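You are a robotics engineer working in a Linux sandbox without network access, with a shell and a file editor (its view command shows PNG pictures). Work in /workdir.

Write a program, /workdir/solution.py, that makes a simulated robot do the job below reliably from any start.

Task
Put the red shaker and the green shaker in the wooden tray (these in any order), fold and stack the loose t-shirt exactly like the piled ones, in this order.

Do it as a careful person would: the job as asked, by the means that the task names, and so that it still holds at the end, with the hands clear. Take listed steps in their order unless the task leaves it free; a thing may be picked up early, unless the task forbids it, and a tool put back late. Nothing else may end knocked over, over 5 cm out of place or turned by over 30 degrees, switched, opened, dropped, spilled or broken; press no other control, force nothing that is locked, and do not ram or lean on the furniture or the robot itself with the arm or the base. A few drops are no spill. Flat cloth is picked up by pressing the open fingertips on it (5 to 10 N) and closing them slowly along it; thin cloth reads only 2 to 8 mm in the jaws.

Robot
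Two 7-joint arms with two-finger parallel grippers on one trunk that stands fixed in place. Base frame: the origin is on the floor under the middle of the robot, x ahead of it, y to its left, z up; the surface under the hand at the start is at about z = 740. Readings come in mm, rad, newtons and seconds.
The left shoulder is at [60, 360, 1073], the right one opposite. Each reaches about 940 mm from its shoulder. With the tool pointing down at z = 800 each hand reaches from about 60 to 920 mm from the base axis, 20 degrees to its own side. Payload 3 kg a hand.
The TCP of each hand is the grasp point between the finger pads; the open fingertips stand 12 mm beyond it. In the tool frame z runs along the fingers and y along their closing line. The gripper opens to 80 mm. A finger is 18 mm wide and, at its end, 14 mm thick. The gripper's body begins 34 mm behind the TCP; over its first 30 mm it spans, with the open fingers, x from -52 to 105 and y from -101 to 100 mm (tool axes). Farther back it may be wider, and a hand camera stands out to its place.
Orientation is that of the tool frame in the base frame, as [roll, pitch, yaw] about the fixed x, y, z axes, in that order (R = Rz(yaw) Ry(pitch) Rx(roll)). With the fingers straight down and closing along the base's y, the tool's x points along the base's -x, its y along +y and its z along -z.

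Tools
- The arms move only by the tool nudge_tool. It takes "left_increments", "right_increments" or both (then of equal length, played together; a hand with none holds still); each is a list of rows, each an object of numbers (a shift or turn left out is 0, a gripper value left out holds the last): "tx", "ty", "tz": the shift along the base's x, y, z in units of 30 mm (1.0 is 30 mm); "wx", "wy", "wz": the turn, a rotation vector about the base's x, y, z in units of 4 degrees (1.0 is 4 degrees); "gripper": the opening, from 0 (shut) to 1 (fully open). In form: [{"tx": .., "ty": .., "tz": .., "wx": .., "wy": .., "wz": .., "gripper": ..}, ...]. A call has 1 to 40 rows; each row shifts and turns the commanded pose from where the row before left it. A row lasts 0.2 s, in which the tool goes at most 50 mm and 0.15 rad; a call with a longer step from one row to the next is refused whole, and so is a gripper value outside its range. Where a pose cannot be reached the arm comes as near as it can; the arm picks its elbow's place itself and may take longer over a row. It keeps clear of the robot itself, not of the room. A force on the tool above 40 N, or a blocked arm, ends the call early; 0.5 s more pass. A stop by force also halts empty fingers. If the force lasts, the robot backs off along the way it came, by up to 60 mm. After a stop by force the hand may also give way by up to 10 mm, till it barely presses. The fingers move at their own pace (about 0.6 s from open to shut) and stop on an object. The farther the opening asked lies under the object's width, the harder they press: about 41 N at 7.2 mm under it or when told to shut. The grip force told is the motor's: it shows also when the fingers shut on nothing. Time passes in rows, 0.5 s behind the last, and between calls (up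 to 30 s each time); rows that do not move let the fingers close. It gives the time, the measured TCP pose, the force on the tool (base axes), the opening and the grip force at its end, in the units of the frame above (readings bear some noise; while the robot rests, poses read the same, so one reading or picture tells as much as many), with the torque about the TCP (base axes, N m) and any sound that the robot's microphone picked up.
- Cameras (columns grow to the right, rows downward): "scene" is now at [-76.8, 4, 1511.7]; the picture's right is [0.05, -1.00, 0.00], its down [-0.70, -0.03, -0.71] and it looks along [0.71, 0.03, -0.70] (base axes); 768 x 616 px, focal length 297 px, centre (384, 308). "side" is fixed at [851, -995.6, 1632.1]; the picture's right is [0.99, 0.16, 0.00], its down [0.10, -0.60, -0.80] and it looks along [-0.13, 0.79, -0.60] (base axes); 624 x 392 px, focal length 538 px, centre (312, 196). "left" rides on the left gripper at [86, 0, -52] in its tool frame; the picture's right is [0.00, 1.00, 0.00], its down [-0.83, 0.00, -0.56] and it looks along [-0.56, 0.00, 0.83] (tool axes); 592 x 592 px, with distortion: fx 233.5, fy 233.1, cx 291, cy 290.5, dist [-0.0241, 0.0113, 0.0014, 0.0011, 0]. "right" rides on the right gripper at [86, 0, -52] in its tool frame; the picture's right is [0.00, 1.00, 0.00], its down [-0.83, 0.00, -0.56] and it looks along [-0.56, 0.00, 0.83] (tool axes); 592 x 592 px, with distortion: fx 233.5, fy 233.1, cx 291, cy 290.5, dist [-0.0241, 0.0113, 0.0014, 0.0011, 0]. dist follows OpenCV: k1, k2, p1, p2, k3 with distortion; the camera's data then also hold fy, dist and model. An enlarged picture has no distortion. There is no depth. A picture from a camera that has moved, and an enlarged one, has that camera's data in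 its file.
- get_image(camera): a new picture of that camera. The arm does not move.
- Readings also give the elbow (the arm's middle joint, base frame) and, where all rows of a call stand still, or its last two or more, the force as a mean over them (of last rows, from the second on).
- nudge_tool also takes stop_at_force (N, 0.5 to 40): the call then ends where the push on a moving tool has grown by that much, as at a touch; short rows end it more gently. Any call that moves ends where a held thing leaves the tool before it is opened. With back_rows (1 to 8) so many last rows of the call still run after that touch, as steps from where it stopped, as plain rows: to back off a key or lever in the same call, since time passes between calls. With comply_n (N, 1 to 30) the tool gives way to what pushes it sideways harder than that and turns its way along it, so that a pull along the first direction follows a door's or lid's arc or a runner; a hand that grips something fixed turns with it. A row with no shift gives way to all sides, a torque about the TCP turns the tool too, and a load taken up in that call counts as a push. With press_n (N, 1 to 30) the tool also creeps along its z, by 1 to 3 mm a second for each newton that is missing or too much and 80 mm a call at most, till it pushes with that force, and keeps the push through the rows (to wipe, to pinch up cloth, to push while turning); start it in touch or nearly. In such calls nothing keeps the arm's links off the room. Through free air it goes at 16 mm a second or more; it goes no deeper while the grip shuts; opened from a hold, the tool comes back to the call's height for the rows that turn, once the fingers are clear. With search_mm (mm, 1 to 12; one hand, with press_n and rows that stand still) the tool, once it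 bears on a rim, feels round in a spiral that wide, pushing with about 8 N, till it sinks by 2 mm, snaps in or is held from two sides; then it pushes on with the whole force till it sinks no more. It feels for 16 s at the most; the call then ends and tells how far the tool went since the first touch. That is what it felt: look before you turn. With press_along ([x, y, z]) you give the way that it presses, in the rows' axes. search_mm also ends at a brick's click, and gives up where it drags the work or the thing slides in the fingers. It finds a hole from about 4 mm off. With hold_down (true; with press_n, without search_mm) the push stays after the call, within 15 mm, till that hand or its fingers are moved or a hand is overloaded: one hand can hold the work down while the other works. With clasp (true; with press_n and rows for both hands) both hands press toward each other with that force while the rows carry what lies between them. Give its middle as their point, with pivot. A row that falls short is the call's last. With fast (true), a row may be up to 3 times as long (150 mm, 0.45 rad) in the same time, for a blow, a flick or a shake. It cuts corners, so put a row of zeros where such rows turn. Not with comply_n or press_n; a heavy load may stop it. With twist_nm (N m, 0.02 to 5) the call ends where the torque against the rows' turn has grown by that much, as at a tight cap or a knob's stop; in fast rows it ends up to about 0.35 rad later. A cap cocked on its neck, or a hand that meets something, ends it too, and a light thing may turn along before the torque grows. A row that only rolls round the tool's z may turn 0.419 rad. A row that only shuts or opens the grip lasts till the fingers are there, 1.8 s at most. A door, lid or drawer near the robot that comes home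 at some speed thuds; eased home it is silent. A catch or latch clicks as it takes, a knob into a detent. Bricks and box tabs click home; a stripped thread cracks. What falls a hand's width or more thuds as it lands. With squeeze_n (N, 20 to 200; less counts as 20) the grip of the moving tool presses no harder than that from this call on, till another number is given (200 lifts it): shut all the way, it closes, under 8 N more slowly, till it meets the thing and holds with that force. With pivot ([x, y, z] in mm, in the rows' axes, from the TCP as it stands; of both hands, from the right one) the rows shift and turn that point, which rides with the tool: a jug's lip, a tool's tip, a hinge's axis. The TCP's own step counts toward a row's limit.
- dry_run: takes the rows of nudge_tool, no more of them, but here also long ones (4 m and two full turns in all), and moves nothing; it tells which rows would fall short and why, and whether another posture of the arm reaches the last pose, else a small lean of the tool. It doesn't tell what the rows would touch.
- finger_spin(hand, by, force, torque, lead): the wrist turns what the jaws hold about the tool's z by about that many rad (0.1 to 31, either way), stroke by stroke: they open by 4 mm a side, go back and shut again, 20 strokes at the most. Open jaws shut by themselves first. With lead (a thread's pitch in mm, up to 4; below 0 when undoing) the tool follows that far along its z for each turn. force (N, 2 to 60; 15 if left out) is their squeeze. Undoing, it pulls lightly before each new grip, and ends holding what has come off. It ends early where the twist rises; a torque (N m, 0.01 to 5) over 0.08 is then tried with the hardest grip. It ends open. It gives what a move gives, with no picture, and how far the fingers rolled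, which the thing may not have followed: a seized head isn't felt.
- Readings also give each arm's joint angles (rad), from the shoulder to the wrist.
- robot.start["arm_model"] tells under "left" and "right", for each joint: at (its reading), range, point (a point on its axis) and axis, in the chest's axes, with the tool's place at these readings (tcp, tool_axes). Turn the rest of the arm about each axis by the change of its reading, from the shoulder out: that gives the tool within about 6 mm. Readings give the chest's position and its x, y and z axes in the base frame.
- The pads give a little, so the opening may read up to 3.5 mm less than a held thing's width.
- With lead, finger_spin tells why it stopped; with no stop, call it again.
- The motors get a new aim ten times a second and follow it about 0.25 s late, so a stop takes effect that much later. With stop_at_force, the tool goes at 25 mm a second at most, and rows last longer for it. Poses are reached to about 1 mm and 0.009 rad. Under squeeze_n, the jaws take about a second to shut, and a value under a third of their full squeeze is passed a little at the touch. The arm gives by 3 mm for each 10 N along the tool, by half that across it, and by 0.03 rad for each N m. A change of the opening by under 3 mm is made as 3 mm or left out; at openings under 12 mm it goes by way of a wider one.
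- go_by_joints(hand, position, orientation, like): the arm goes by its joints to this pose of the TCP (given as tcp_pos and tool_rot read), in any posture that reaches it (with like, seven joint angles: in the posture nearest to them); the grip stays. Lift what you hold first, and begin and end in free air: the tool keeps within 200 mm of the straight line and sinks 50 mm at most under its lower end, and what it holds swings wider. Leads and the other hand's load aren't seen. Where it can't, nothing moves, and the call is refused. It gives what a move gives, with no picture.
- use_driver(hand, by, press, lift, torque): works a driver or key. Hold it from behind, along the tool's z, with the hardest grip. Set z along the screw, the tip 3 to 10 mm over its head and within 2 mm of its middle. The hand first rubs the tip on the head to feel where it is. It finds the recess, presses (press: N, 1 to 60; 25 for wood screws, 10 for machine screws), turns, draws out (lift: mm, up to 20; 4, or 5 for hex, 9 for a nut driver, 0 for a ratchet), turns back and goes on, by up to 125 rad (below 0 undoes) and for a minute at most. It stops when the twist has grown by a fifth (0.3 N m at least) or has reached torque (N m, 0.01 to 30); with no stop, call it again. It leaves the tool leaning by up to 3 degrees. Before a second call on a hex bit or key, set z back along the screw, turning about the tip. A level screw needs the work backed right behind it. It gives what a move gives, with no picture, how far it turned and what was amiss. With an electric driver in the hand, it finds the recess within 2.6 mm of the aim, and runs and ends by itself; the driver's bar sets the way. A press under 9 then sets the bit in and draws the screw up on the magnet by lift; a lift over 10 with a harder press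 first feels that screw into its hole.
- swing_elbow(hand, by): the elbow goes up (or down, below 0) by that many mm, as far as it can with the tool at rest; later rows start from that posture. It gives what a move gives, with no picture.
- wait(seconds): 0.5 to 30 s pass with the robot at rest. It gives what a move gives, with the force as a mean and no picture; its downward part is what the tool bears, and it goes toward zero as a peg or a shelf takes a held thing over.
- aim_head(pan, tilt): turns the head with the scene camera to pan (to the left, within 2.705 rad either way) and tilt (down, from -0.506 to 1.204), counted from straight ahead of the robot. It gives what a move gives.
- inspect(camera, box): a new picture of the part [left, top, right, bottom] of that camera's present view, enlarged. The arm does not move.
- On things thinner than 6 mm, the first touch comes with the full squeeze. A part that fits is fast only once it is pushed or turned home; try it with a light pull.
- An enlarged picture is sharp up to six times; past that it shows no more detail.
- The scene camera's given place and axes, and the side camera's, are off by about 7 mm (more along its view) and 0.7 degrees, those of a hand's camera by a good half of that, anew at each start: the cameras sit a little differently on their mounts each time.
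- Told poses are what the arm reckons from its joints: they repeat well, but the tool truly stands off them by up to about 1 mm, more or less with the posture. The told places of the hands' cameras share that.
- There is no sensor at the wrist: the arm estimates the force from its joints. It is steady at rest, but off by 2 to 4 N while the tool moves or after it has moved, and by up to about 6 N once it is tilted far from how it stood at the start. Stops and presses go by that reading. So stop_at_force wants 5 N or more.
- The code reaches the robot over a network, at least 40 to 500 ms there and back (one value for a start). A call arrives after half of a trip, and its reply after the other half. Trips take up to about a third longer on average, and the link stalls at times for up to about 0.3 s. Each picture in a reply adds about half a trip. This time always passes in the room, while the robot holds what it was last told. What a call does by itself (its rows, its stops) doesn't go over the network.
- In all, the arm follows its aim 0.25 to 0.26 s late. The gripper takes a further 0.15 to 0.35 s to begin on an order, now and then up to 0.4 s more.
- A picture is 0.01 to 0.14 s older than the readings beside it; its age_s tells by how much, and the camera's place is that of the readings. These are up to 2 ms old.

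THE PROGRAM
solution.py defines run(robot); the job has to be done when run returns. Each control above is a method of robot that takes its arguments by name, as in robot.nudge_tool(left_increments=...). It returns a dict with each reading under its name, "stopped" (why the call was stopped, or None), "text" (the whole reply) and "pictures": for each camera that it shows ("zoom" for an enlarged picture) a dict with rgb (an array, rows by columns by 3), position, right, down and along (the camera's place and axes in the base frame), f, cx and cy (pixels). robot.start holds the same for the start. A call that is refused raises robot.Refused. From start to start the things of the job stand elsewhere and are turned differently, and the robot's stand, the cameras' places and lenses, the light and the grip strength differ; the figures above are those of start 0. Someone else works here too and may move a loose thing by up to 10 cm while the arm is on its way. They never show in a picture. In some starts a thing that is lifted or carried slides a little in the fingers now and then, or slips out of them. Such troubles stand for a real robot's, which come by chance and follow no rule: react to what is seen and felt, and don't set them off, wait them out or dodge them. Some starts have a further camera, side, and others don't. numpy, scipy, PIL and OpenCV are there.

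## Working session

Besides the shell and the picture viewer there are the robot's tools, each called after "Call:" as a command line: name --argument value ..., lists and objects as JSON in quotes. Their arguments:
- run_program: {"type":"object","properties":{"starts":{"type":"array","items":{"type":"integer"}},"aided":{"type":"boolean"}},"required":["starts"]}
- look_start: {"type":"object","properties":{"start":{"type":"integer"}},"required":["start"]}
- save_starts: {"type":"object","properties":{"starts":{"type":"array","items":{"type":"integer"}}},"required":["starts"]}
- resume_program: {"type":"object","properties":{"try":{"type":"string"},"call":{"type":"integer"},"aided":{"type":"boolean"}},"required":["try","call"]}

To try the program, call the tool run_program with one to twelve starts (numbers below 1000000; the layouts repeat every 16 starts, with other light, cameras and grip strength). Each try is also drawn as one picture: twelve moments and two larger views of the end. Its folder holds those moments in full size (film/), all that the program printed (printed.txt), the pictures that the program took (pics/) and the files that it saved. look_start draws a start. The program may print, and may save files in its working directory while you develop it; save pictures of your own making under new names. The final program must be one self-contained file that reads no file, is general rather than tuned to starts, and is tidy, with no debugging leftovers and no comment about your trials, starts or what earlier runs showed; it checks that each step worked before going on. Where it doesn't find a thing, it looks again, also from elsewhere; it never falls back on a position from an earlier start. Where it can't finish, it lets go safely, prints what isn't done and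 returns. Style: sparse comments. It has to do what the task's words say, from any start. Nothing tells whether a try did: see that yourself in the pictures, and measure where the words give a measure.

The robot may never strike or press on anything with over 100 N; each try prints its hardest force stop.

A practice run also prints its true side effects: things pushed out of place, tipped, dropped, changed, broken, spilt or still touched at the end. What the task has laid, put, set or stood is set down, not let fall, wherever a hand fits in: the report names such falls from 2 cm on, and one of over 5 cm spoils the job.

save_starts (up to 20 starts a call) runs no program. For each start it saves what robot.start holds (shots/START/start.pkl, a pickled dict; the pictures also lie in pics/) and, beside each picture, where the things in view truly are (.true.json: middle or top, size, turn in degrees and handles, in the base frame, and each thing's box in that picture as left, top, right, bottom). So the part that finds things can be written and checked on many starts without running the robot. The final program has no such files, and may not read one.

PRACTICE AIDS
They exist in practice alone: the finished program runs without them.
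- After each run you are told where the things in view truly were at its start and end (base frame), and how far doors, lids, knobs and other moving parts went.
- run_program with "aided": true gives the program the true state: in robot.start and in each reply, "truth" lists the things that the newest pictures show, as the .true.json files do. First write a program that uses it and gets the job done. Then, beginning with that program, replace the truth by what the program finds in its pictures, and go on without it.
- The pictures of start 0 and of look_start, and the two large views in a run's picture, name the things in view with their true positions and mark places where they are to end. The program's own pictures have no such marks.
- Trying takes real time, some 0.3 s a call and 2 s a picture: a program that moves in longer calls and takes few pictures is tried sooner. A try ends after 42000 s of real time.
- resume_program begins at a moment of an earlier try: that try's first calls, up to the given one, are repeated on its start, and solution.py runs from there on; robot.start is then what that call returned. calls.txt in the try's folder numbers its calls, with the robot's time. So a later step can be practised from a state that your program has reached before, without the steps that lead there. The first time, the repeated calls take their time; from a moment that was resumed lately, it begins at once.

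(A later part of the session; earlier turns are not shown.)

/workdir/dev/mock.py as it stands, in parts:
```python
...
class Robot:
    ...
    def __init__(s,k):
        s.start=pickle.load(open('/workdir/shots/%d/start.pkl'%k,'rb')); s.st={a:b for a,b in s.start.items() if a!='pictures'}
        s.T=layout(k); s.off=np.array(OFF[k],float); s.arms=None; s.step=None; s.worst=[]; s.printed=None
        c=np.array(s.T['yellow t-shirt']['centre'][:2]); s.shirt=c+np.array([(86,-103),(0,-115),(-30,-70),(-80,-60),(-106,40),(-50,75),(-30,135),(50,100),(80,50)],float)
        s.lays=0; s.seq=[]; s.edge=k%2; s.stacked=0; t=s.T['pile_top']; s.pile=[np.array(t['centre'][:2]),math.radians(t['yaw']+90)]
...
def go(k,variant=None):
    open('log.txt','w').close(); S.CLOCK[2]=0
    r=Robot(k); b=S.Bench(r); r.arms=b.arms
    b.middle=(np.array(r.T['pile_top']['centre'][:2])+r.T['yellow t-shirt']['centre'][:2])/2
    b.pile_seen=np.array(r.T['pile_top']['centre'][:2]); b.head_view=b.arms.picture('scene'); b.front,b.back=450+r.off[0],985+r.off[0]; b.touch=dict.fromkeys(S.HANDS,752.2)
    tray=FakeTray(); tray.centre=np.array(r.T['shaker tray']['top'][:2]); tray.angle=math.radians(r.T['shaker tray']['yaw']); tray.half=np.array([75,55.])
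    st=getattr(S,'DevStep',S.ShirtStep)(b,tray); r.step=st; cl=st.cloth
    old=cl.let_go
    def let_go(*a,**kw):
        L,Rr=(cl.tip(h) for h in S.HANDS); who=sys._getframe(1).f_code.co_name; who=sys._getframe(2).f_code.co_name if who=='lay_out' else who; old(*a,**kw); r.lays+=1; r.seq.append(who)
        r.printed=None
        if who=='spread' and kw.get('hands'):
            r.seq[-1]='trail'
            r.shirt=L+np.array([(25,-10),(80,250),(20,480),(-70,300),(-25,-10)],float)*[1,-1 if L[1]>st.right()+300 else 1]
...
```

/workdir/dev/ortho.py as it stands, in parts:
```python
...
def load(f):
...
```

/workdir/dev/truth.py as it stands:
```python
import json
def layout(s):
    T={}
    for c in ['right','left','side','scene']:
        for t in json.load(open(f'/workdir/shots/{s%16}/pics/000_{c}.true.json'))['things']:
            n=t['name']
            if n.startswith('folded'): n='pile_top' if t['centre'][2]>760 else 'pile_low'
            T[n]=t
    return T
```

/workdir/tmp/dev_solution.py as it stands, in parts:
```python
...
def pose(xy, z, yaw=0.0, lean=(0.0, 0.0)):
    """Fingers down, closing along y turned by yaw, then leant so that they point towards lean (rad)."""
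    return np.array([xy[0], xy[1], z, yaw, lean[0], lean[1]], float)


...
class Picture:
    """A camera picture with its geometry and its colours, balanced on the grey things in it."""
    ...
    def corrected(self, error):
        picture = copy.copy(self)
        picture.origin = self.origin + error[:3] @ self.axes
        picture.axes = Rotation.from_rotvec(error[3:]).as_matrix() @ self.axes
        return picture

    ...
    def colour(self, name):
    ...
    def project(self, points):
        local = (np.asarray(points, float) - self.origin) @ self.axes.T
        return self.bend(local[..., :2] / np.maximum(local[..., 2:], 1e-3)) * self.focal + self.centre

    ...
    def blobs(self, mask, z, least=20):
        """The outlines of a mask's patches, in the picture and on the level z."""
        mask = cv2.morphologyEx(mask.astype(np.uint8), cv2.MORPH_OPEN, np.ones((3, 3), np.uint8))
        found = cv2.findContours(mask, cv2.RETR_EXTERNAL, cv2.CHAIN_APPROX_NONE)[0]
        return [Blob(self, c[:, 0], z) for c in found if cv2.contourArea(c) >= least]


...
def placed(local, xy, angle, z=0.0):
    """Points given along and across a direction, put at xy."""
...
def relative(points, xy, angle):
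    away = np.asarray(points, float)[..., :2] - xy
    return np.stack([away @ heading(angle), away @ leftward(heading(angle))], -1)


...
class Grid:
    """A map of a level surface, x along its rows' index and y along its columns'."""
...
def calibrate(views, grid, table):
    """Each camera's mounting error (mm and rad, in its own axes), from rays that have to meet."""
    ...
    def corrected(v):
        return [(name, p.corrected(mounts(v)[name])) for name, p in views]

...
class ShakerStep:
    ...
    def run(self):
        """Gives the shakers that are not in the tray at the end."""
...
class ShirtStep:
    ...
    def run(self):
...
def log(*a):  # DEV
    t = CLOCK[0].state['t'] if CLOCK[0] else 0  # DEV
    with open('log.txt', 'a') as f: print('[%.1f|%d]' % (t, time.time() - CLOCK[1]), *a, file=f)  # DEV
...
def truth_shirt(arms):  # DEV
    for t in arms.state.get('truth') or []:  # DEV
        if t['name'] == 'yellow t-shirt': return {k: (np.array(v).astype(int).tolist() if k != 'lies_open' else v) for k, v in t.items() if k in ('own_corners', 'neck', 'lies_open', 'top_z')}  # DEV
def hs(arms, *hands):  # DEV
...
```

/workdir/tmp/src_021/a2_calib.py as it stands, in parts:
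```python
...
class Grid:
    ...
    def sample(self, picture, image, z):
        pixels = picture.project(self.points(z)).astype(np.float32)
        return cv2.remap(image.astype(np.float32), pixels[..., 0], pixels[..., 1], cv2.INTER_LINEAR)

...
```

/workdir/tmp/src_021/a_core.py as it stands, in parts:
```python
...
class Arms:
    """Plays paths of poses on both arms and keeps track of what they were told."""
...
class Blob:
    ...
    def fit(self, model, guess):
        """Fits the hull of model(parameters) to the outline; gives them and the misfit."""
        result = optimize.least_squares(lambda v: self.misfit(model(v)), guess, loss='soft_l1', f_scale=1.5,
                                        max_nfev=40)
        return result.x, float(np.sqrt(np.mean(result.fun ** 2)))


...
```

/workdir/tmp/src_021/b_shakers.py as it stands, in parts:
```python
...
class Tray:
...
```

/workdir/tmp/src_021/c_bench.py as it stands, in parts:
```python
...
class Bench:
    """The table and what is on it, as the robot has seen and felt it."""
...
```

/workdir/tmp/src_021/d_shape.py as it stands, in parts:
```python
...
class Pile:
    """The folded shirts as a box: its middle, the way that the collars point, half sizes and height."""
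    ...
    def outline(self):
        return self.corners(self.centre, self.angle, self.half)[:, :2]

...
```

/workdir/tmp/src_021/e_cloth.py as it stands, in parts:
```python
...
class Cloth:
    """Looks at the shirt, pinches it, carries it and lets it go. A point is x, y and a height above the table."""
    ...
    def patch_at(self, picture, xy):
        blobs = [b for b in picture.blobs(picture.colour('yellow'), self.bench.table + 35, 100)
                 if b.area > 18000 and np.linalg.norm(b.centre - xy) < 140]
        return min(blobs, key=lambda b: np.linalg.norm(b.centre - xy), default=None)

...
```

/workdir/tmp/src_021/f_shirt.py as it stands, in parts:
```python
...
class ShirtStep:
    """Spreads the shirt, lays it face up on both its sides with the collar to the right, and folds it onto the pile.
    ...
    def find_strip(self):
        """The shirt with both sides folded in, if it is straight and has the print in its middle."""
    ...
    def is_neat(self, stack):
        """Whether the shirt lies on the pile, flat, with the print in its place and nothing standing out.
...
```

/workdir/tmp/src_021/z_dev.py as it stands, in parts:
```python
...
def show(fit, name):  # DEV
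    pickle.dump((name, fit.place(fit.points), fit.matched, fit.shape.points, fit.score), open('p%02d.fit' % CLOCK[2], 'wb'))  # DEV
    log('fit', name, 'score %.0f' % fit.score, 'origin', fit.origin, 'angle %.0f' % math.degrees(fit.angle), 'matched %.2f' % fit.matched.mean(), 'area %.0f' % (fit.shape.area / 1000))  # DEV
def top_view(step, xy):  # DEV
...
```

```bash
cd /workdir; for s in 100 101 104 110; do ls runs/021_start$s/pics | grep png | tail -8 | tr '\n' ' '; echo; done; ls runs/021_start101 runs/021_start101/film; cat runs/021_start101/pics/$(ls runs/021_start101/pics | grep json | tail -2 | head -1); cat dev/mont.py; cat dev/stk.py
```

```text
206_left.png 216_zoom.png 229_zoom.png 239_zoom.png 252_zoom.png 255_left.png 265_zoom.png 277_zoom.png 
117_zoom.png 132_zoom.png 146_zoom.png 155_zoom.png 161_zoom.png 176_right.png 181_right.png 183_zoom.png 
621_left.png 631_zoom.png 642_zoom.png 651_zoom.png 663_zoom.png 674_zoom.png 686_zoom.png 694_zoom.png 
116_zoom.png 130_zoom.png 144_zoom.png 153_zoom.png 159_zoom.png 174_right.png 179_right.png 181_zoom.png 
runs/021_start101:
calls.txt
film
film.png
pics
printed.txt
solution.py

runs/021_start101/film:
00_0s.png
01_18s.png
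02_52s.png
03_69s.png
04_93s.png
05_113s.png
06_149s.png
07_185s.png
08_222s.png
09_267s.png
10_336s.png
11_379s.png
{"position": [561.2, -246.6, 1119.3], "right": [0.0942, -0.9934, -0.0662], "down": [-0.9832, -0.1033, 0.1507], "along": [-0.1565, 0.0509, -0.9864], "f": 233.5, "cx": 291.0, "cy": 290.5, "fy": 233.1, "dist": [-0.0241, 0.0113, 0.0014, 0.0011, 0], "model": "radial", "age_s": 0.047}import sys, cv2, numpy as np
out, cols, h = sys.argv[1], int(sys.argv[2]), int(sys.argv[3])
ims=[]
for f in sys.argv[4:]:
    im=cv2.imread(f)
    if im is None: continue
    im=cv2.resize(im,(round(im.shape[1]*h/im.shape[0]),h),interpolation=cv2.INTER_AREA)
    cv2.putText(im,'/'.join(f.split('/')[-2:])[-34:],(3,14),0,0.45,(0,0,255),1)
    ims.append(im)
rows=[np.hstack(ims[i:i+cols]) for i in range(0,len(ims),cols)]
W=max(r.shape[1] for r in rows)
cv2.imwrite(out,np.vstack([np.pad(r,((0,0),(0,W-r.shape[1]),(0,0))) for r in rows]))
import sys,pickle,cv2,numpy as np,math,glob,re
sys.path.insert(0,'/workdir/dev'); sys.path.insert(0,'/workdir')
import solution as S
from ortho import load,shirt
from truth import layout
# stk.py cols RUN_startS:p,p : views of the stack in the true frame of the pile
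def view(f,z=797,cell=0.8):
    p,st=load(f); k=int(f.split('start')[1].split('/')[0].split('_')[0])%16
    T=[t for t in st.get('truth') or [] if t['name'].startswith('folded') and t['centre'][2]>760] or [layout(k)['pile_top']]
    c,a=np.array(T[0]['centre'][:2]),math.radians(T[0]['yaw']+90)
    u,v=np.meshgrid(np.arange(150,-150,-cell),np.arange(150,-150,-cell),indexing='ij')
    q=p.project(S.placed(np.dstack([u,v,0*u+z]),c,a)).astype(np.float32)
    im=cv2.remap(p.rgb[...,::-1].copy(),q[...,0],q[...,1],cv2.INTER_CUBIC)
    px=lambda l:(int((150-l[1])/cell),int((150-l[0])/cell))
    cv2.rectangle(im,px((114.5,94.5)),px((-114.5,-94.5)),(255,255,255),1)
    t=shirt(st); txt=''
    if t:
        for n,w in zip('ABCDN',t['own_corners']+[t['neck']]): cv2.putText(im,n,px(S.relative(w,c,a)),0,0.5,(255,0,0),2); cv2.circle(im,px(S.relative(w,c,a)),2,(255,0,0),-1)
        for w in t['corners']: cv2.circle(im,px(S.relative(w,c,a)),3,(0,160,0),-1)
        txt=' top %d'%t['top_z']
        print(f[-22:],'corners',[np.append(S.relative(w,c,a),w[2]).round().astype(int).tolist() for w in t['corners']],'A,B,N',[np.append(S.relative(w,c,a),w[2]).round().astype(int).tolist() for w in t['own_corners'][:2]+[t['neck']]],txt)
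    cv2.putText(im,f.split('runs/')[1][:-4].replace('start','')+txt,(3,14),0,0.45,(0,0,255),1)
    return im
if __name__=='__main__':
    cols=int(sys.argv[1]); ims=[view('/workdir/runs/%s/p%02d.pkl'%(a.split(':')[0],int(p))) for a in sys.argv[2:] for p in a.split(':')[1].split(',')]
    while len(ims)%cols: ims.append(ims[0]*0)
    cv2.imwrite('/workdir/tmp/m.png',np.vstack([np.hstack(ims[i:i+cols]) for i in range(0,len(ims),cols)]))
```

View /workdir/runs/021_start104/film.png

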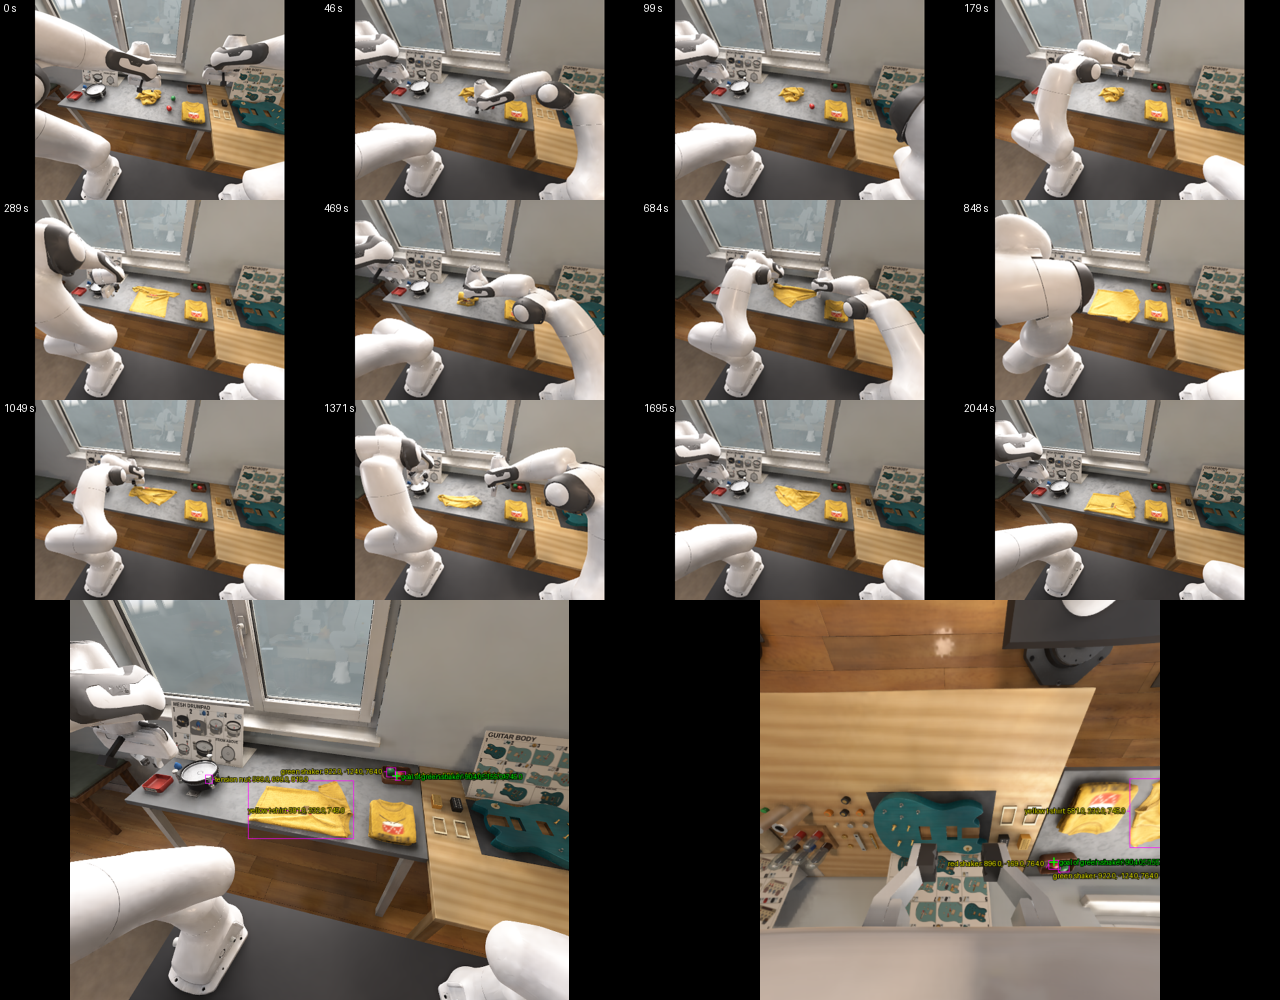

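```bash
cd /workdir; cat > dev/fin.py <<'E'
import sys,json,cv2,numpy as np,math,glob,os,pickle,importlib.util
sys.path.insert(0,'/workdir/dev')
spec=importlib.util.spec_from_file_location('solution','/workdir/tmp/dev_solution.py'); S=importlib.util.module_from_spec(spec); sys.modules['solution']=S; spec.loader.exec_module(S)
S.log=lambda *a:None
from truth import layout
def raw(f):
    d=json.load(open(f[:-4]+'.json')); d['rgb']=cv2.imread(f)[...,::-1].copy(); return d
def files(run): return sorted(glob.glob('/workdir/runs/%s/pics/*.png'%run))
def mounts(run):
    c='/workdir/tmp/mounts_%s.pkl'%run
    if os.path.exists(c): return pickle.load(open(c,'rb'))
    fs=[f for f in files(run) if not os.path.basename(f).startswith('000')]
    k=next(i for i,f in enumerate(fs) if f.endswith('left.png'))
    views=[('scene' if 'zoom' in f else f.split('_')[-1][:-4],S.Picture(raw(f))) for f in fs[k-1:k+8]]
    T=layout(int(run.split('start')[1])%16); m=(np.array(T['pile_top']['centre'][:2])+T['yellow t-shirt']['centre'][:2])/2
    r=S.calibrate(views,S.Grid(m-[320,620],m+[480,780],2.0),740.); pickle.dump(r,open(c,'wb')); return r
def pic(run,f):
    n=f.split('_')[-1][:-4]; return S.Picture(raw(f)).corrected(mounts(run)['scene' if n=='zoom' else n])
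def view(run,f,c,a,z=797,cell=0.8):
    p=pic(run,f)
    u,v=np.meshgrid(np.arange(150,-150,-cell),np.arange(150,-150,-cell),indexing='ij')
    q=p.project(S.placed(np.dstack([u,v,0*u+z]),c,a)).astype(np.float32)
    im=cv2.remap(p.rgb[...,::-1].copy(),q[...,0],q[...,1],cv2.INTER_CUBIC)
    px=lambda l:(int((150-l[1])/cell),int((150-l[0])/cell))
    cv2.rectangle(im,px((114.5,94.5)),px((-114.5,-94.5)),(255,255,255),1)
    b=min([b for b in p.blobs(p.colour('yellow'),z,100) if b.area>18000],key=lambda b:math.dist(b.centre,c))
    r=S.relative(b.outline,c,a)
    cv2.putText(im,run[4:]+' '+os.path.basename(f)[:-4],(3,14),0,0.45,(0,0,255),1)
    return im,r
if __name__=='__main__':
    ims=[]
    for arg in sys.argv[2:]:
        run,*pose=arg.split(':'); T=layout(int(run.split('start')[1])%16)['pile_top']
        c,a=np.array(T['centre'][:2]),math.radians(T['yaw']+90)
        fs=[f for f in files(run) if f.endswith(('right.png','left.png'))]
        if pose: v=[float(x) for x in pose[0].split(',')]; c,a=np.array(v[:2]),math.radians(v[2]+90); fs=fs[:len(fs)-int(v[3])]
        (i1,l),(i2,r)=(view(run,f,c,a) for f in fs[-2:]); ims+=[i1,i2]
        print(run,'beyond pile: left %.0f right %.0f collar end %.0f fold end %.0f'%(l[:,1].max()-94.5,-r[:,1].min()-94.5,l[:,0].max()-114.5,-l[:,0].min()-114.5))
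    cols=int(sys.argv[1])
    while len(ims)%cols: ims.append(ims[0]*0)
    cv2.imwrite('/workdir/tmp/m.png',np.vstack([np.hstack(ims[i:i+cols]) for i in range(0,len(ims),cols)]))
E
python dev/fin.py 4 021_start101 021_start102 021_start103 021_start105 021_start106 021_start107 && cp tmp/m.png tmp/m1.png; python dev/fin.py 4 021_start108 021_start109:498,-426,-93,0 021_start110 021_start111
```

```text
021_start101 beyond pile: left 8 right -2 collar end 2 fold end -6
021_start102 beyond pile: left 2 right 4 collar end 11 fold end -7
021_start103 beyond pile: left 6 right -3 collar end -4 fold end -0
021_start105 beyond pile: left 1 right 10 collar end 10 fold end -0
021_start106 beyond pile: left 3 right 1 collar end 4 fold end -5
021_start107 beyond pile: left 5 right 12 collar end -0 fold end -3
021_start108 beyond pile: left 5 right -3 collar end 2 fold end -1
021_start109 beyond pile: left 4 right 11 collar end 1 fold end -4
021_start110 beyond pile: left 2 right 7 collar end -0 fold end -2
021_start111 beyond pile: left 1 right 1 collar end 7 fold end -7
```

View /workdir/tmp/m1.png

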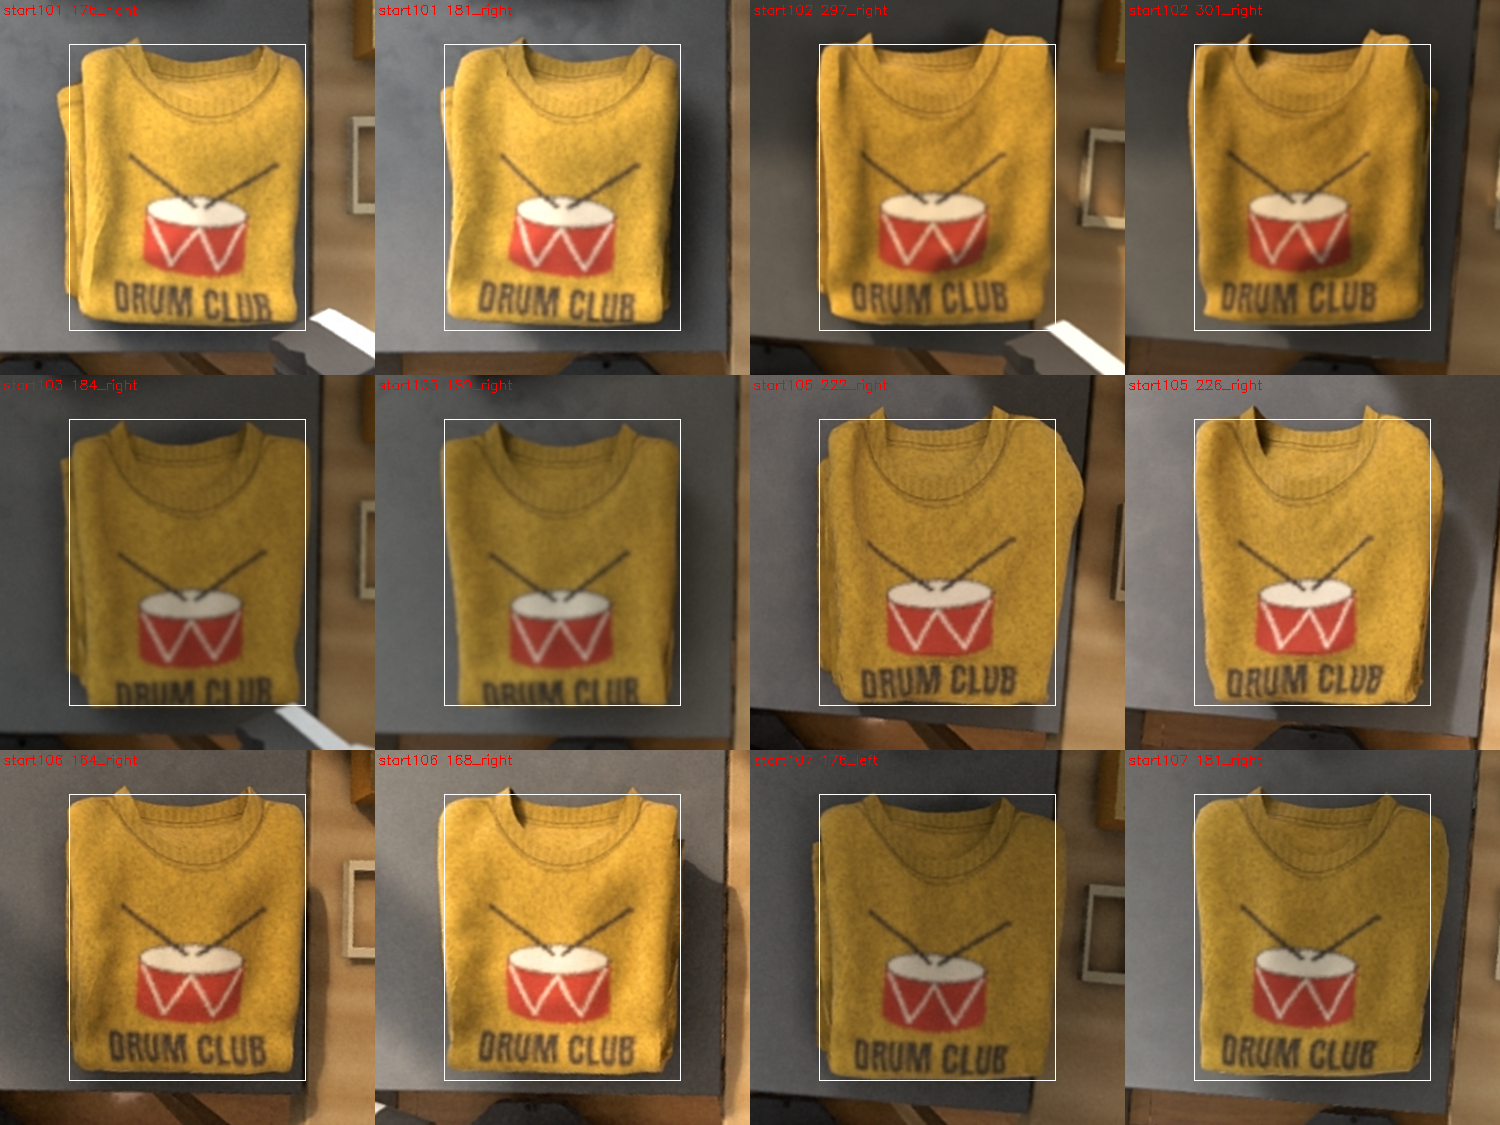

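View /workdir/tmp/m.png

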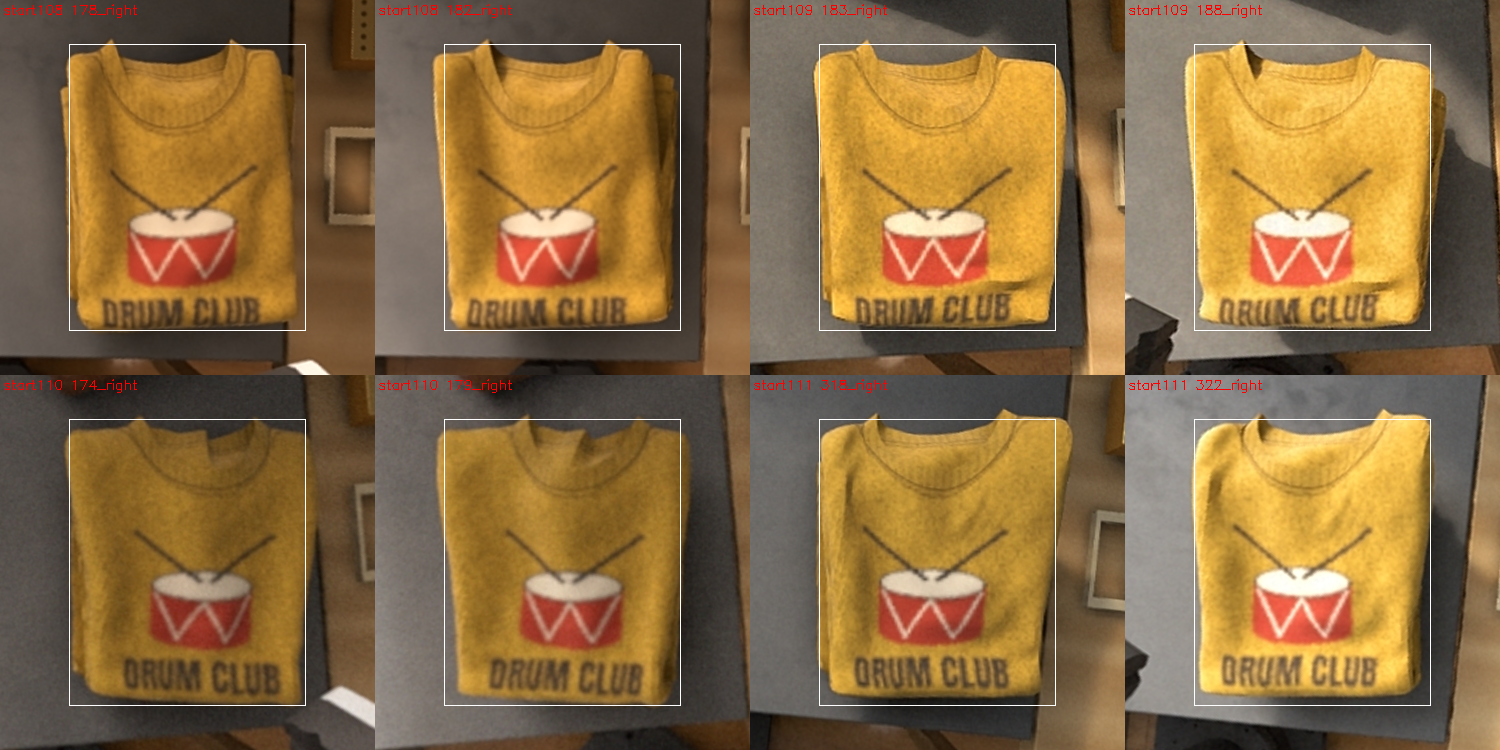

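```bash
cd /workdir; cat > dev/seq2.py <<'E'
import sys; sys.path.insert(0,'/workdir/dev')
from fin import *
OFF=[(0,0),(0,0),(0,100),(-50,-150),(-100,-300),(0,100),(0,100),(0,50),(0,100),(0,0),(0,-100),(0,150),(0,0),(-100,-200),(0,100),(-150,-150)]
run,lo,hi,cols,cell=sys.argv[1],int(sys.argv[2]),int(sys.argv[3]),int(sys.argv[4]),float(sys.argv[5])
off=np.array(OFF[int(run.split('start')[1])%16]); ims=[]
for f in files(run):
    n=int(os.path.basename(f)[:3])
    if not(lo<=n<=hi and 'zoom' in f): continue
    p=pic(run,f)
    u,v=np.meshgrid(np.arange(980,400,-cell),np.arange(520,-380,-cell),indexing='ij')
    q=p.project(np.dstack([u+off[0],v+off[1],0*u+743])).astype(np.float32)
    im=cv2.remap(p.rgb[...,::-1].copy(),q[...,0],q[...,1],cv2.INTER_LINEAR)
    if (im.sum(2)==0).mean()>0.3: im=cv2.resize(p.rgb[...,::-1],im.shape[1::-1],interpolation=cv2.INTER_AREA)
    cv2.putText(im,str(n),(3,14),0,0.5,(0,0,255),2); ims.append(im)
while len(ims)%cols: ims.append(ims[0]*0)
cv2.imwrite('/workdir/tmp/m.png',np.vstack([np.hstack(ims[i:i+cols]) for i in range(0,len(ims),cols)]))
E
python dev/seq2.py 021_start104 90 700 7 3.4
```

```text
(no output)
```

View /workdir/tmp/m.png

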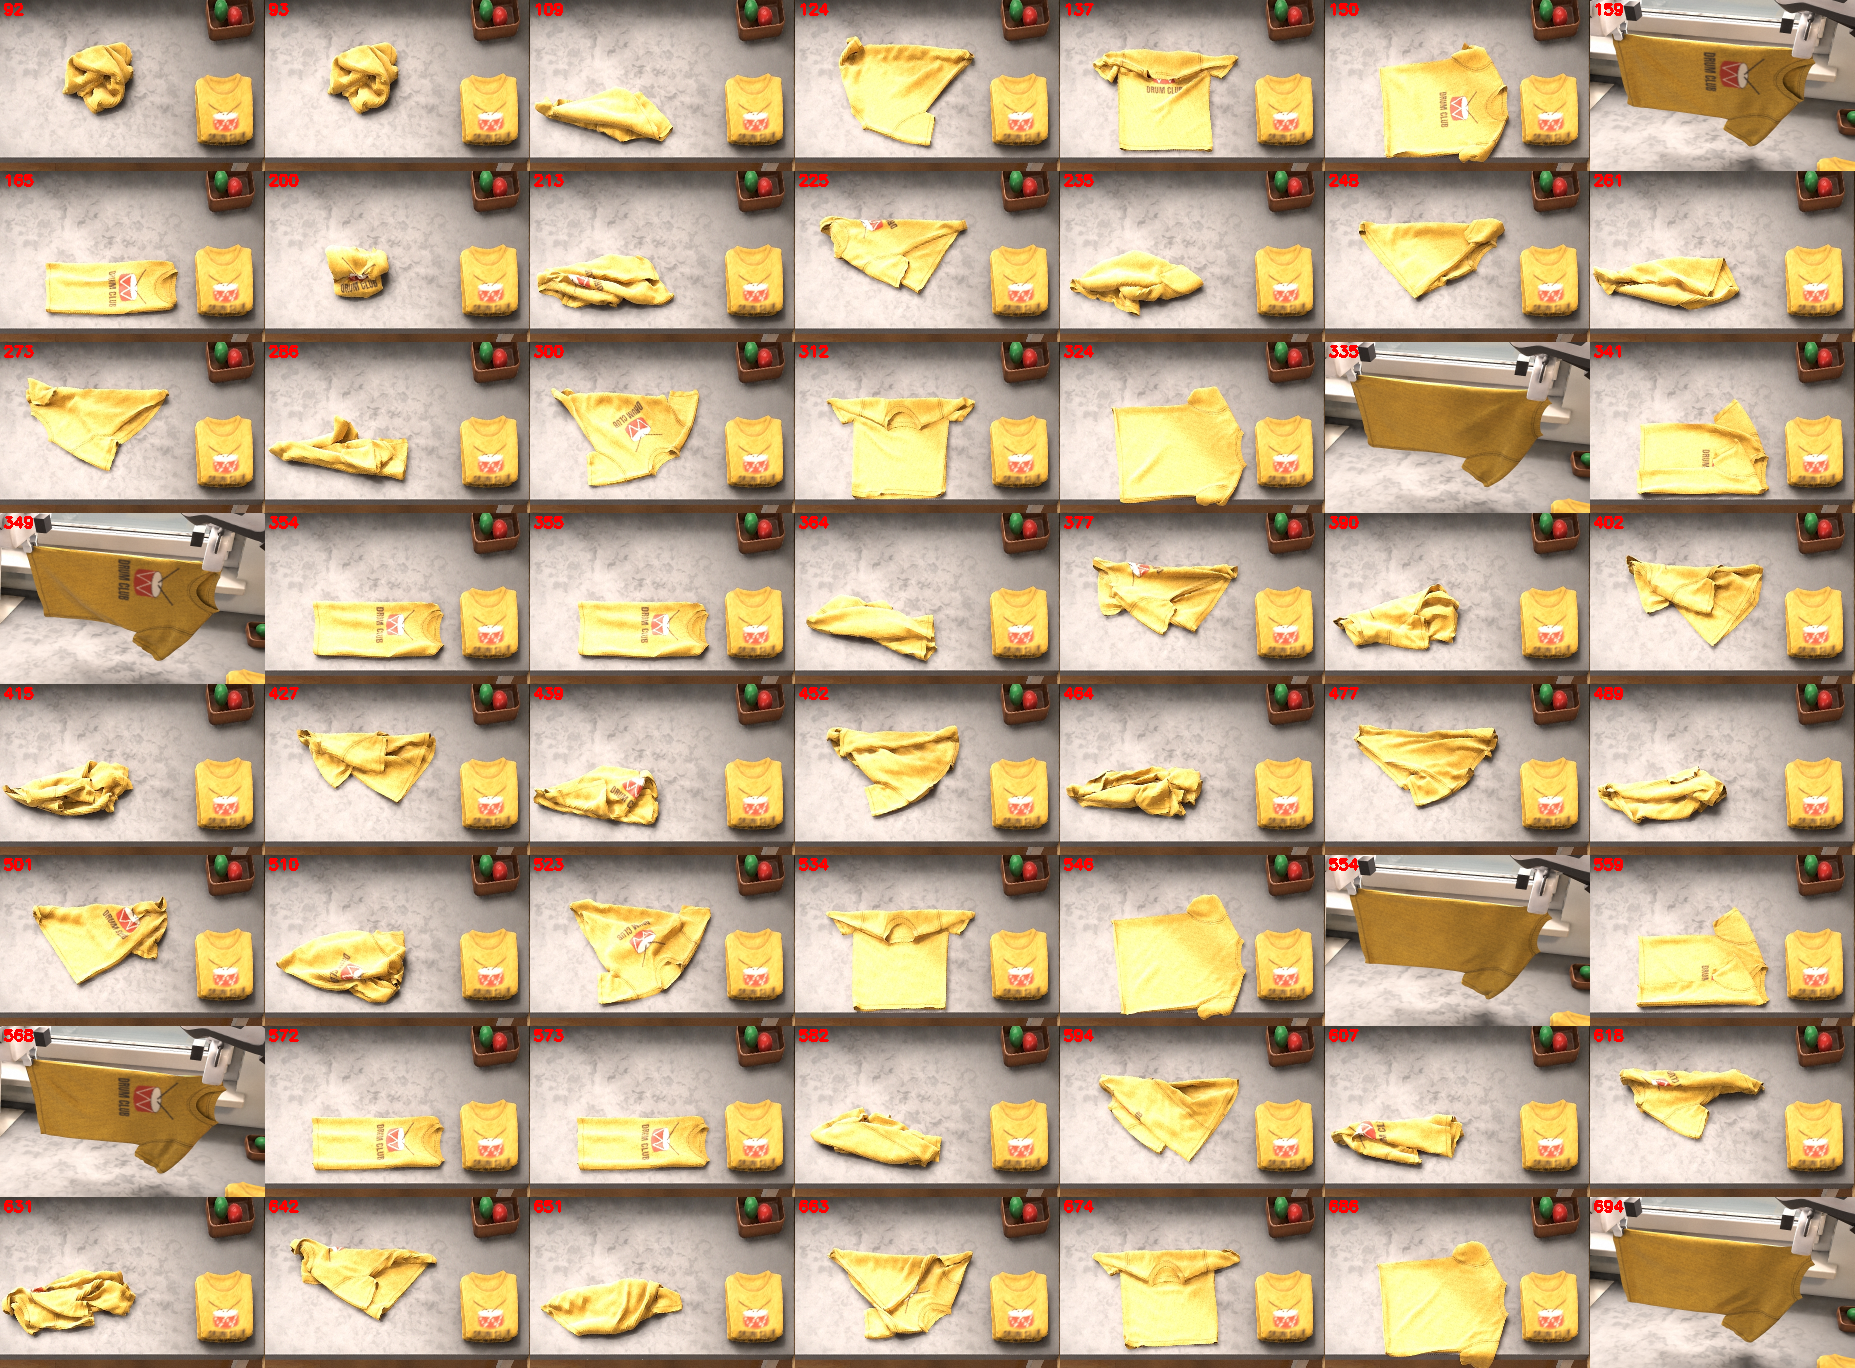

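```bash
cd /workdir; cat > dev/rep.py <<'E'
import sys; sys.path.insert(0,'/workdir/dev')
from fin import *
import types
OFF=[(0,0),(0,0),(0,100),(-50,-150),(-100,-300),(0,100),(0,100),(0,50),(0,100),(0,0),(0,-100),(0,150),(0,0),(-100,-200),(0,100),(-150,-150)]
S.show=lambda fit,name: S.log('fit', name, 'score %.0f' % fit.score, 'origin', fit.origin, 'angle %.0f' % math.degrees(fit.angle), 'matched %.2f' % fit.matched.mean(), 'area %.0f' % (fit.shape.area / 1000))
def name(run,n): return next(f for f in files(run) if int(os.path.basename(f)[:3])==n)
def setup(run,verbose=True):
    k=int(run.split('start')[1])%16; T=layout(k); off=np.array(OFF[k],float); mounts(run)
    b=S.Bench.__new__(S.Bench); b.table=740.; b.front,b.back=450+off[0],985+off[0]; b.park=lambda:None; b.touch=dict.fromkeys(S.HANDS,752.2)
    r=types.SimpleNamespace(start=pickle.load(open('/workdir/shots/%d/start.pkl'%k,'rb'))); b.arms=S.Arms(r)
    c=S.Cloth.__new__(S.Cloth); c.bench,c.arms=b,b.arms; c.line,c.twist=S.NORTH,{'left':-math.pi,'right':0.}
    t=S.Tray.__new__(S.Tray); t.centre=np.array(T['shaker tray']['top'][:2]); t.angle=math.radians(T['shaker tray']['yaw']); t.half=np.array([75,55.]); c.tray=t
    xy=np.array(T['pile_top']['centre'][:2]); fs=[f for f in files(run) if not os.path.basename(f).startswith('000')][11:]
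    for i in range(len(fs)-3):
        if all('zoom' not in f for f in fs[i:i+2]) and all('zoom' in f for f in fs[i+2:i+4]):
            bl=[c.patch_at(pic(run,f),xy) for f in fs[i:i+2]]
            if all(bl): c.pile=S.Pile(bl,740.); break
    c.left=490+off[1]+110; c.grid=S.Grid((b.front+2,c.pile.outline()[:,1].max()-150),(b.back+20,c.left+40),2.)
    st=S.ShirtStep.__new__(S.ShirtStep); st.bench,st.arms,st.cloth,st.pile=b,b.arms,c,c.pile
    st.length=2*st.pile.half[0]+S.COLLAR_RISE+S.FOLD_TAKES; st.widths={'left':2*st.pile.half[1]-13,'right':2*st.pile.half[1]-14}
    st.expected,st.pushed,st.leeway,st.liked=None,0.,0.,np.array([-45.,0])
    def use(n): c.head_picture=lambda:pic(run,name(run,n))
    st.use=use
    if verbose: print(run,'pile',st.pile.centre,'%.3f'%st.pile.angle,st.pile.half,st.pile.height,'mark',st.pile.mark,[os.path.basename(f) for f in fs[i:i+2]])
    return st
def loud(): S.log=lambda *a: a[0]!='follow' and print('  ',*a)
E
cat > tmp/t1.py <<'E'
import sys; sys.path.insert(0,'/workdir/dev')
from rep import *
run='021_start104'; st=setup(run); loud()
for n in (165,354,572):
    st.use(n); print(n,st.find_strip() is not None)
fs=[f for f in files(run) if 166<int(os.path.basename(f)[:3])<200]; print(fs)
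bl=[st.cloth.patch_at(pic(run,f),st.pile.centre) for f in fs[:2]]; print(st.is_neat(S.Pile(bl,740.)))
T=layout(8)['pile_top']; c,a=np.array(T['centre'][:2]),math.radians(T['yaw']+90)
ims=[view(run,f,c,a)[0] for f in fs[:2]]
for n in (354,572):
    p=pic(run,name(run,n)); g=st.cloth.grid; im=np.dstack([g.sample(p,p.rgb[...,k],748) for k in (2,1,0)]).astype(np.uint8); m=g.sample(p,p.colour('yellow')|p.colour('red'),748)>0.5; red=g.sample(p,p.colour('red'),748)>0.5
    im[~m]//=3; im[red]=(255,0,0); ims.append(cv2.resize(im[::-1,::-1].copy(),(560,375)))
cv2.imwrite('tmp/m.png',np.hstack(ims))
E
python tmp/t1.py
```

```text
021_start104 pile [ 589.35 -137.33] 0.044 [100.37  89.76] 34.0 mark [-55.76   0.81] ['084_left.png', '090_right.png']
   fit strip score 1229 origin [576.38 459.47] angle -89 matched 0.96 area 75
   widths [(10, np.float64(-82.0), np.float64(90.0)), (65, np.float64(-86.0), np.float64(86.0)), (120, np.float64(-89.0), np.float64(85.0)), (175, np.float64(-91.0), np.float64(84.0)), (230, np.float64(-90.0), np.float64(84.0)), (285, np.float64(-87.0), np.float64(87.0)), (340, np.float64(-83.0), np.float64(87.0))] ends -2.6944400065891734 434.91526542276006 print [273.04  17.09] beyond 16
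165 True
354 False
572 False
['/workdir/runs/021_start104/pics/181_right.png', '/workdir/runs/021_start104/pics/185_right.png']
   stack [ 8.91 -0.78] 0.01 height 29.0 mark [15.4  -4.01] sides [9.56 3.37] ends [25.03  3.94]
False
```

View /workdir/tmp/m.png

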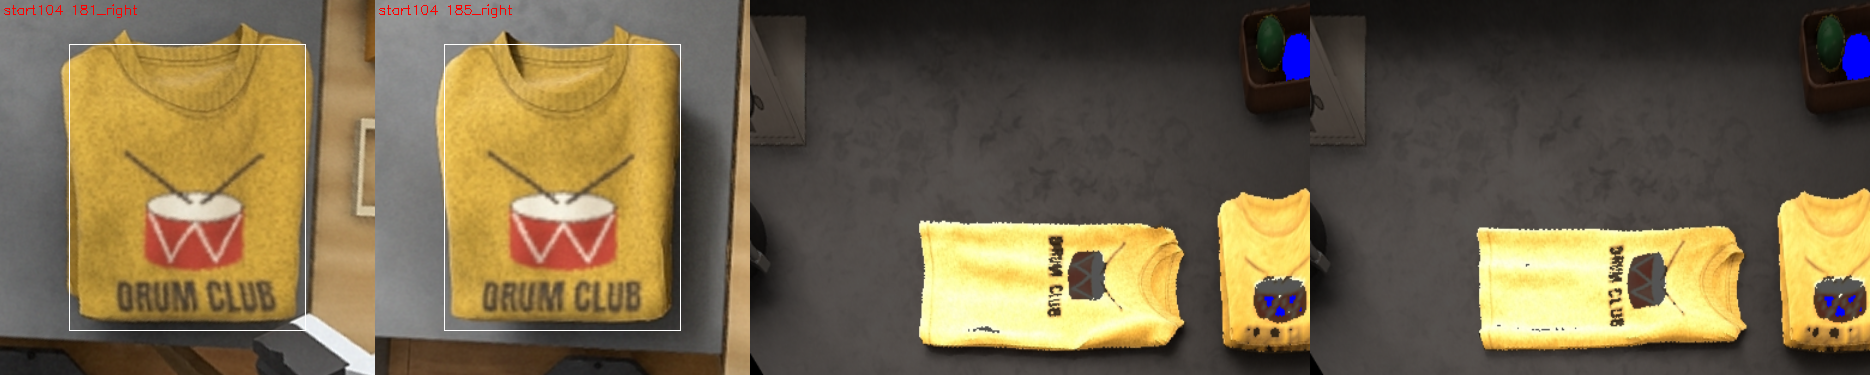

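```bash
cd /workdir; python dev/seq2.py 021_start100 45 700 6 3.0; cp tmp/m.png tmp/m1.png; python dev/seq2.py 021_start102 55 700 7 3.4; cp tmp/m.png tmp/m2.png; python dev/seq2.py 021_start111 55 700 7 3.4; cp tmp/m.png tmp/m3.png; python dev/seq2.py 021_start105 40 700 7 3.4; python - <<'E'
import cv2,numpy as np
cv2.imwrite('/workdir/tmp/m.png',np.vstack([cv2.imread('/workdir/tmp/%s.png'%n) for n in ('m2','m3','m')]))
E
```

```text
(no output)
```

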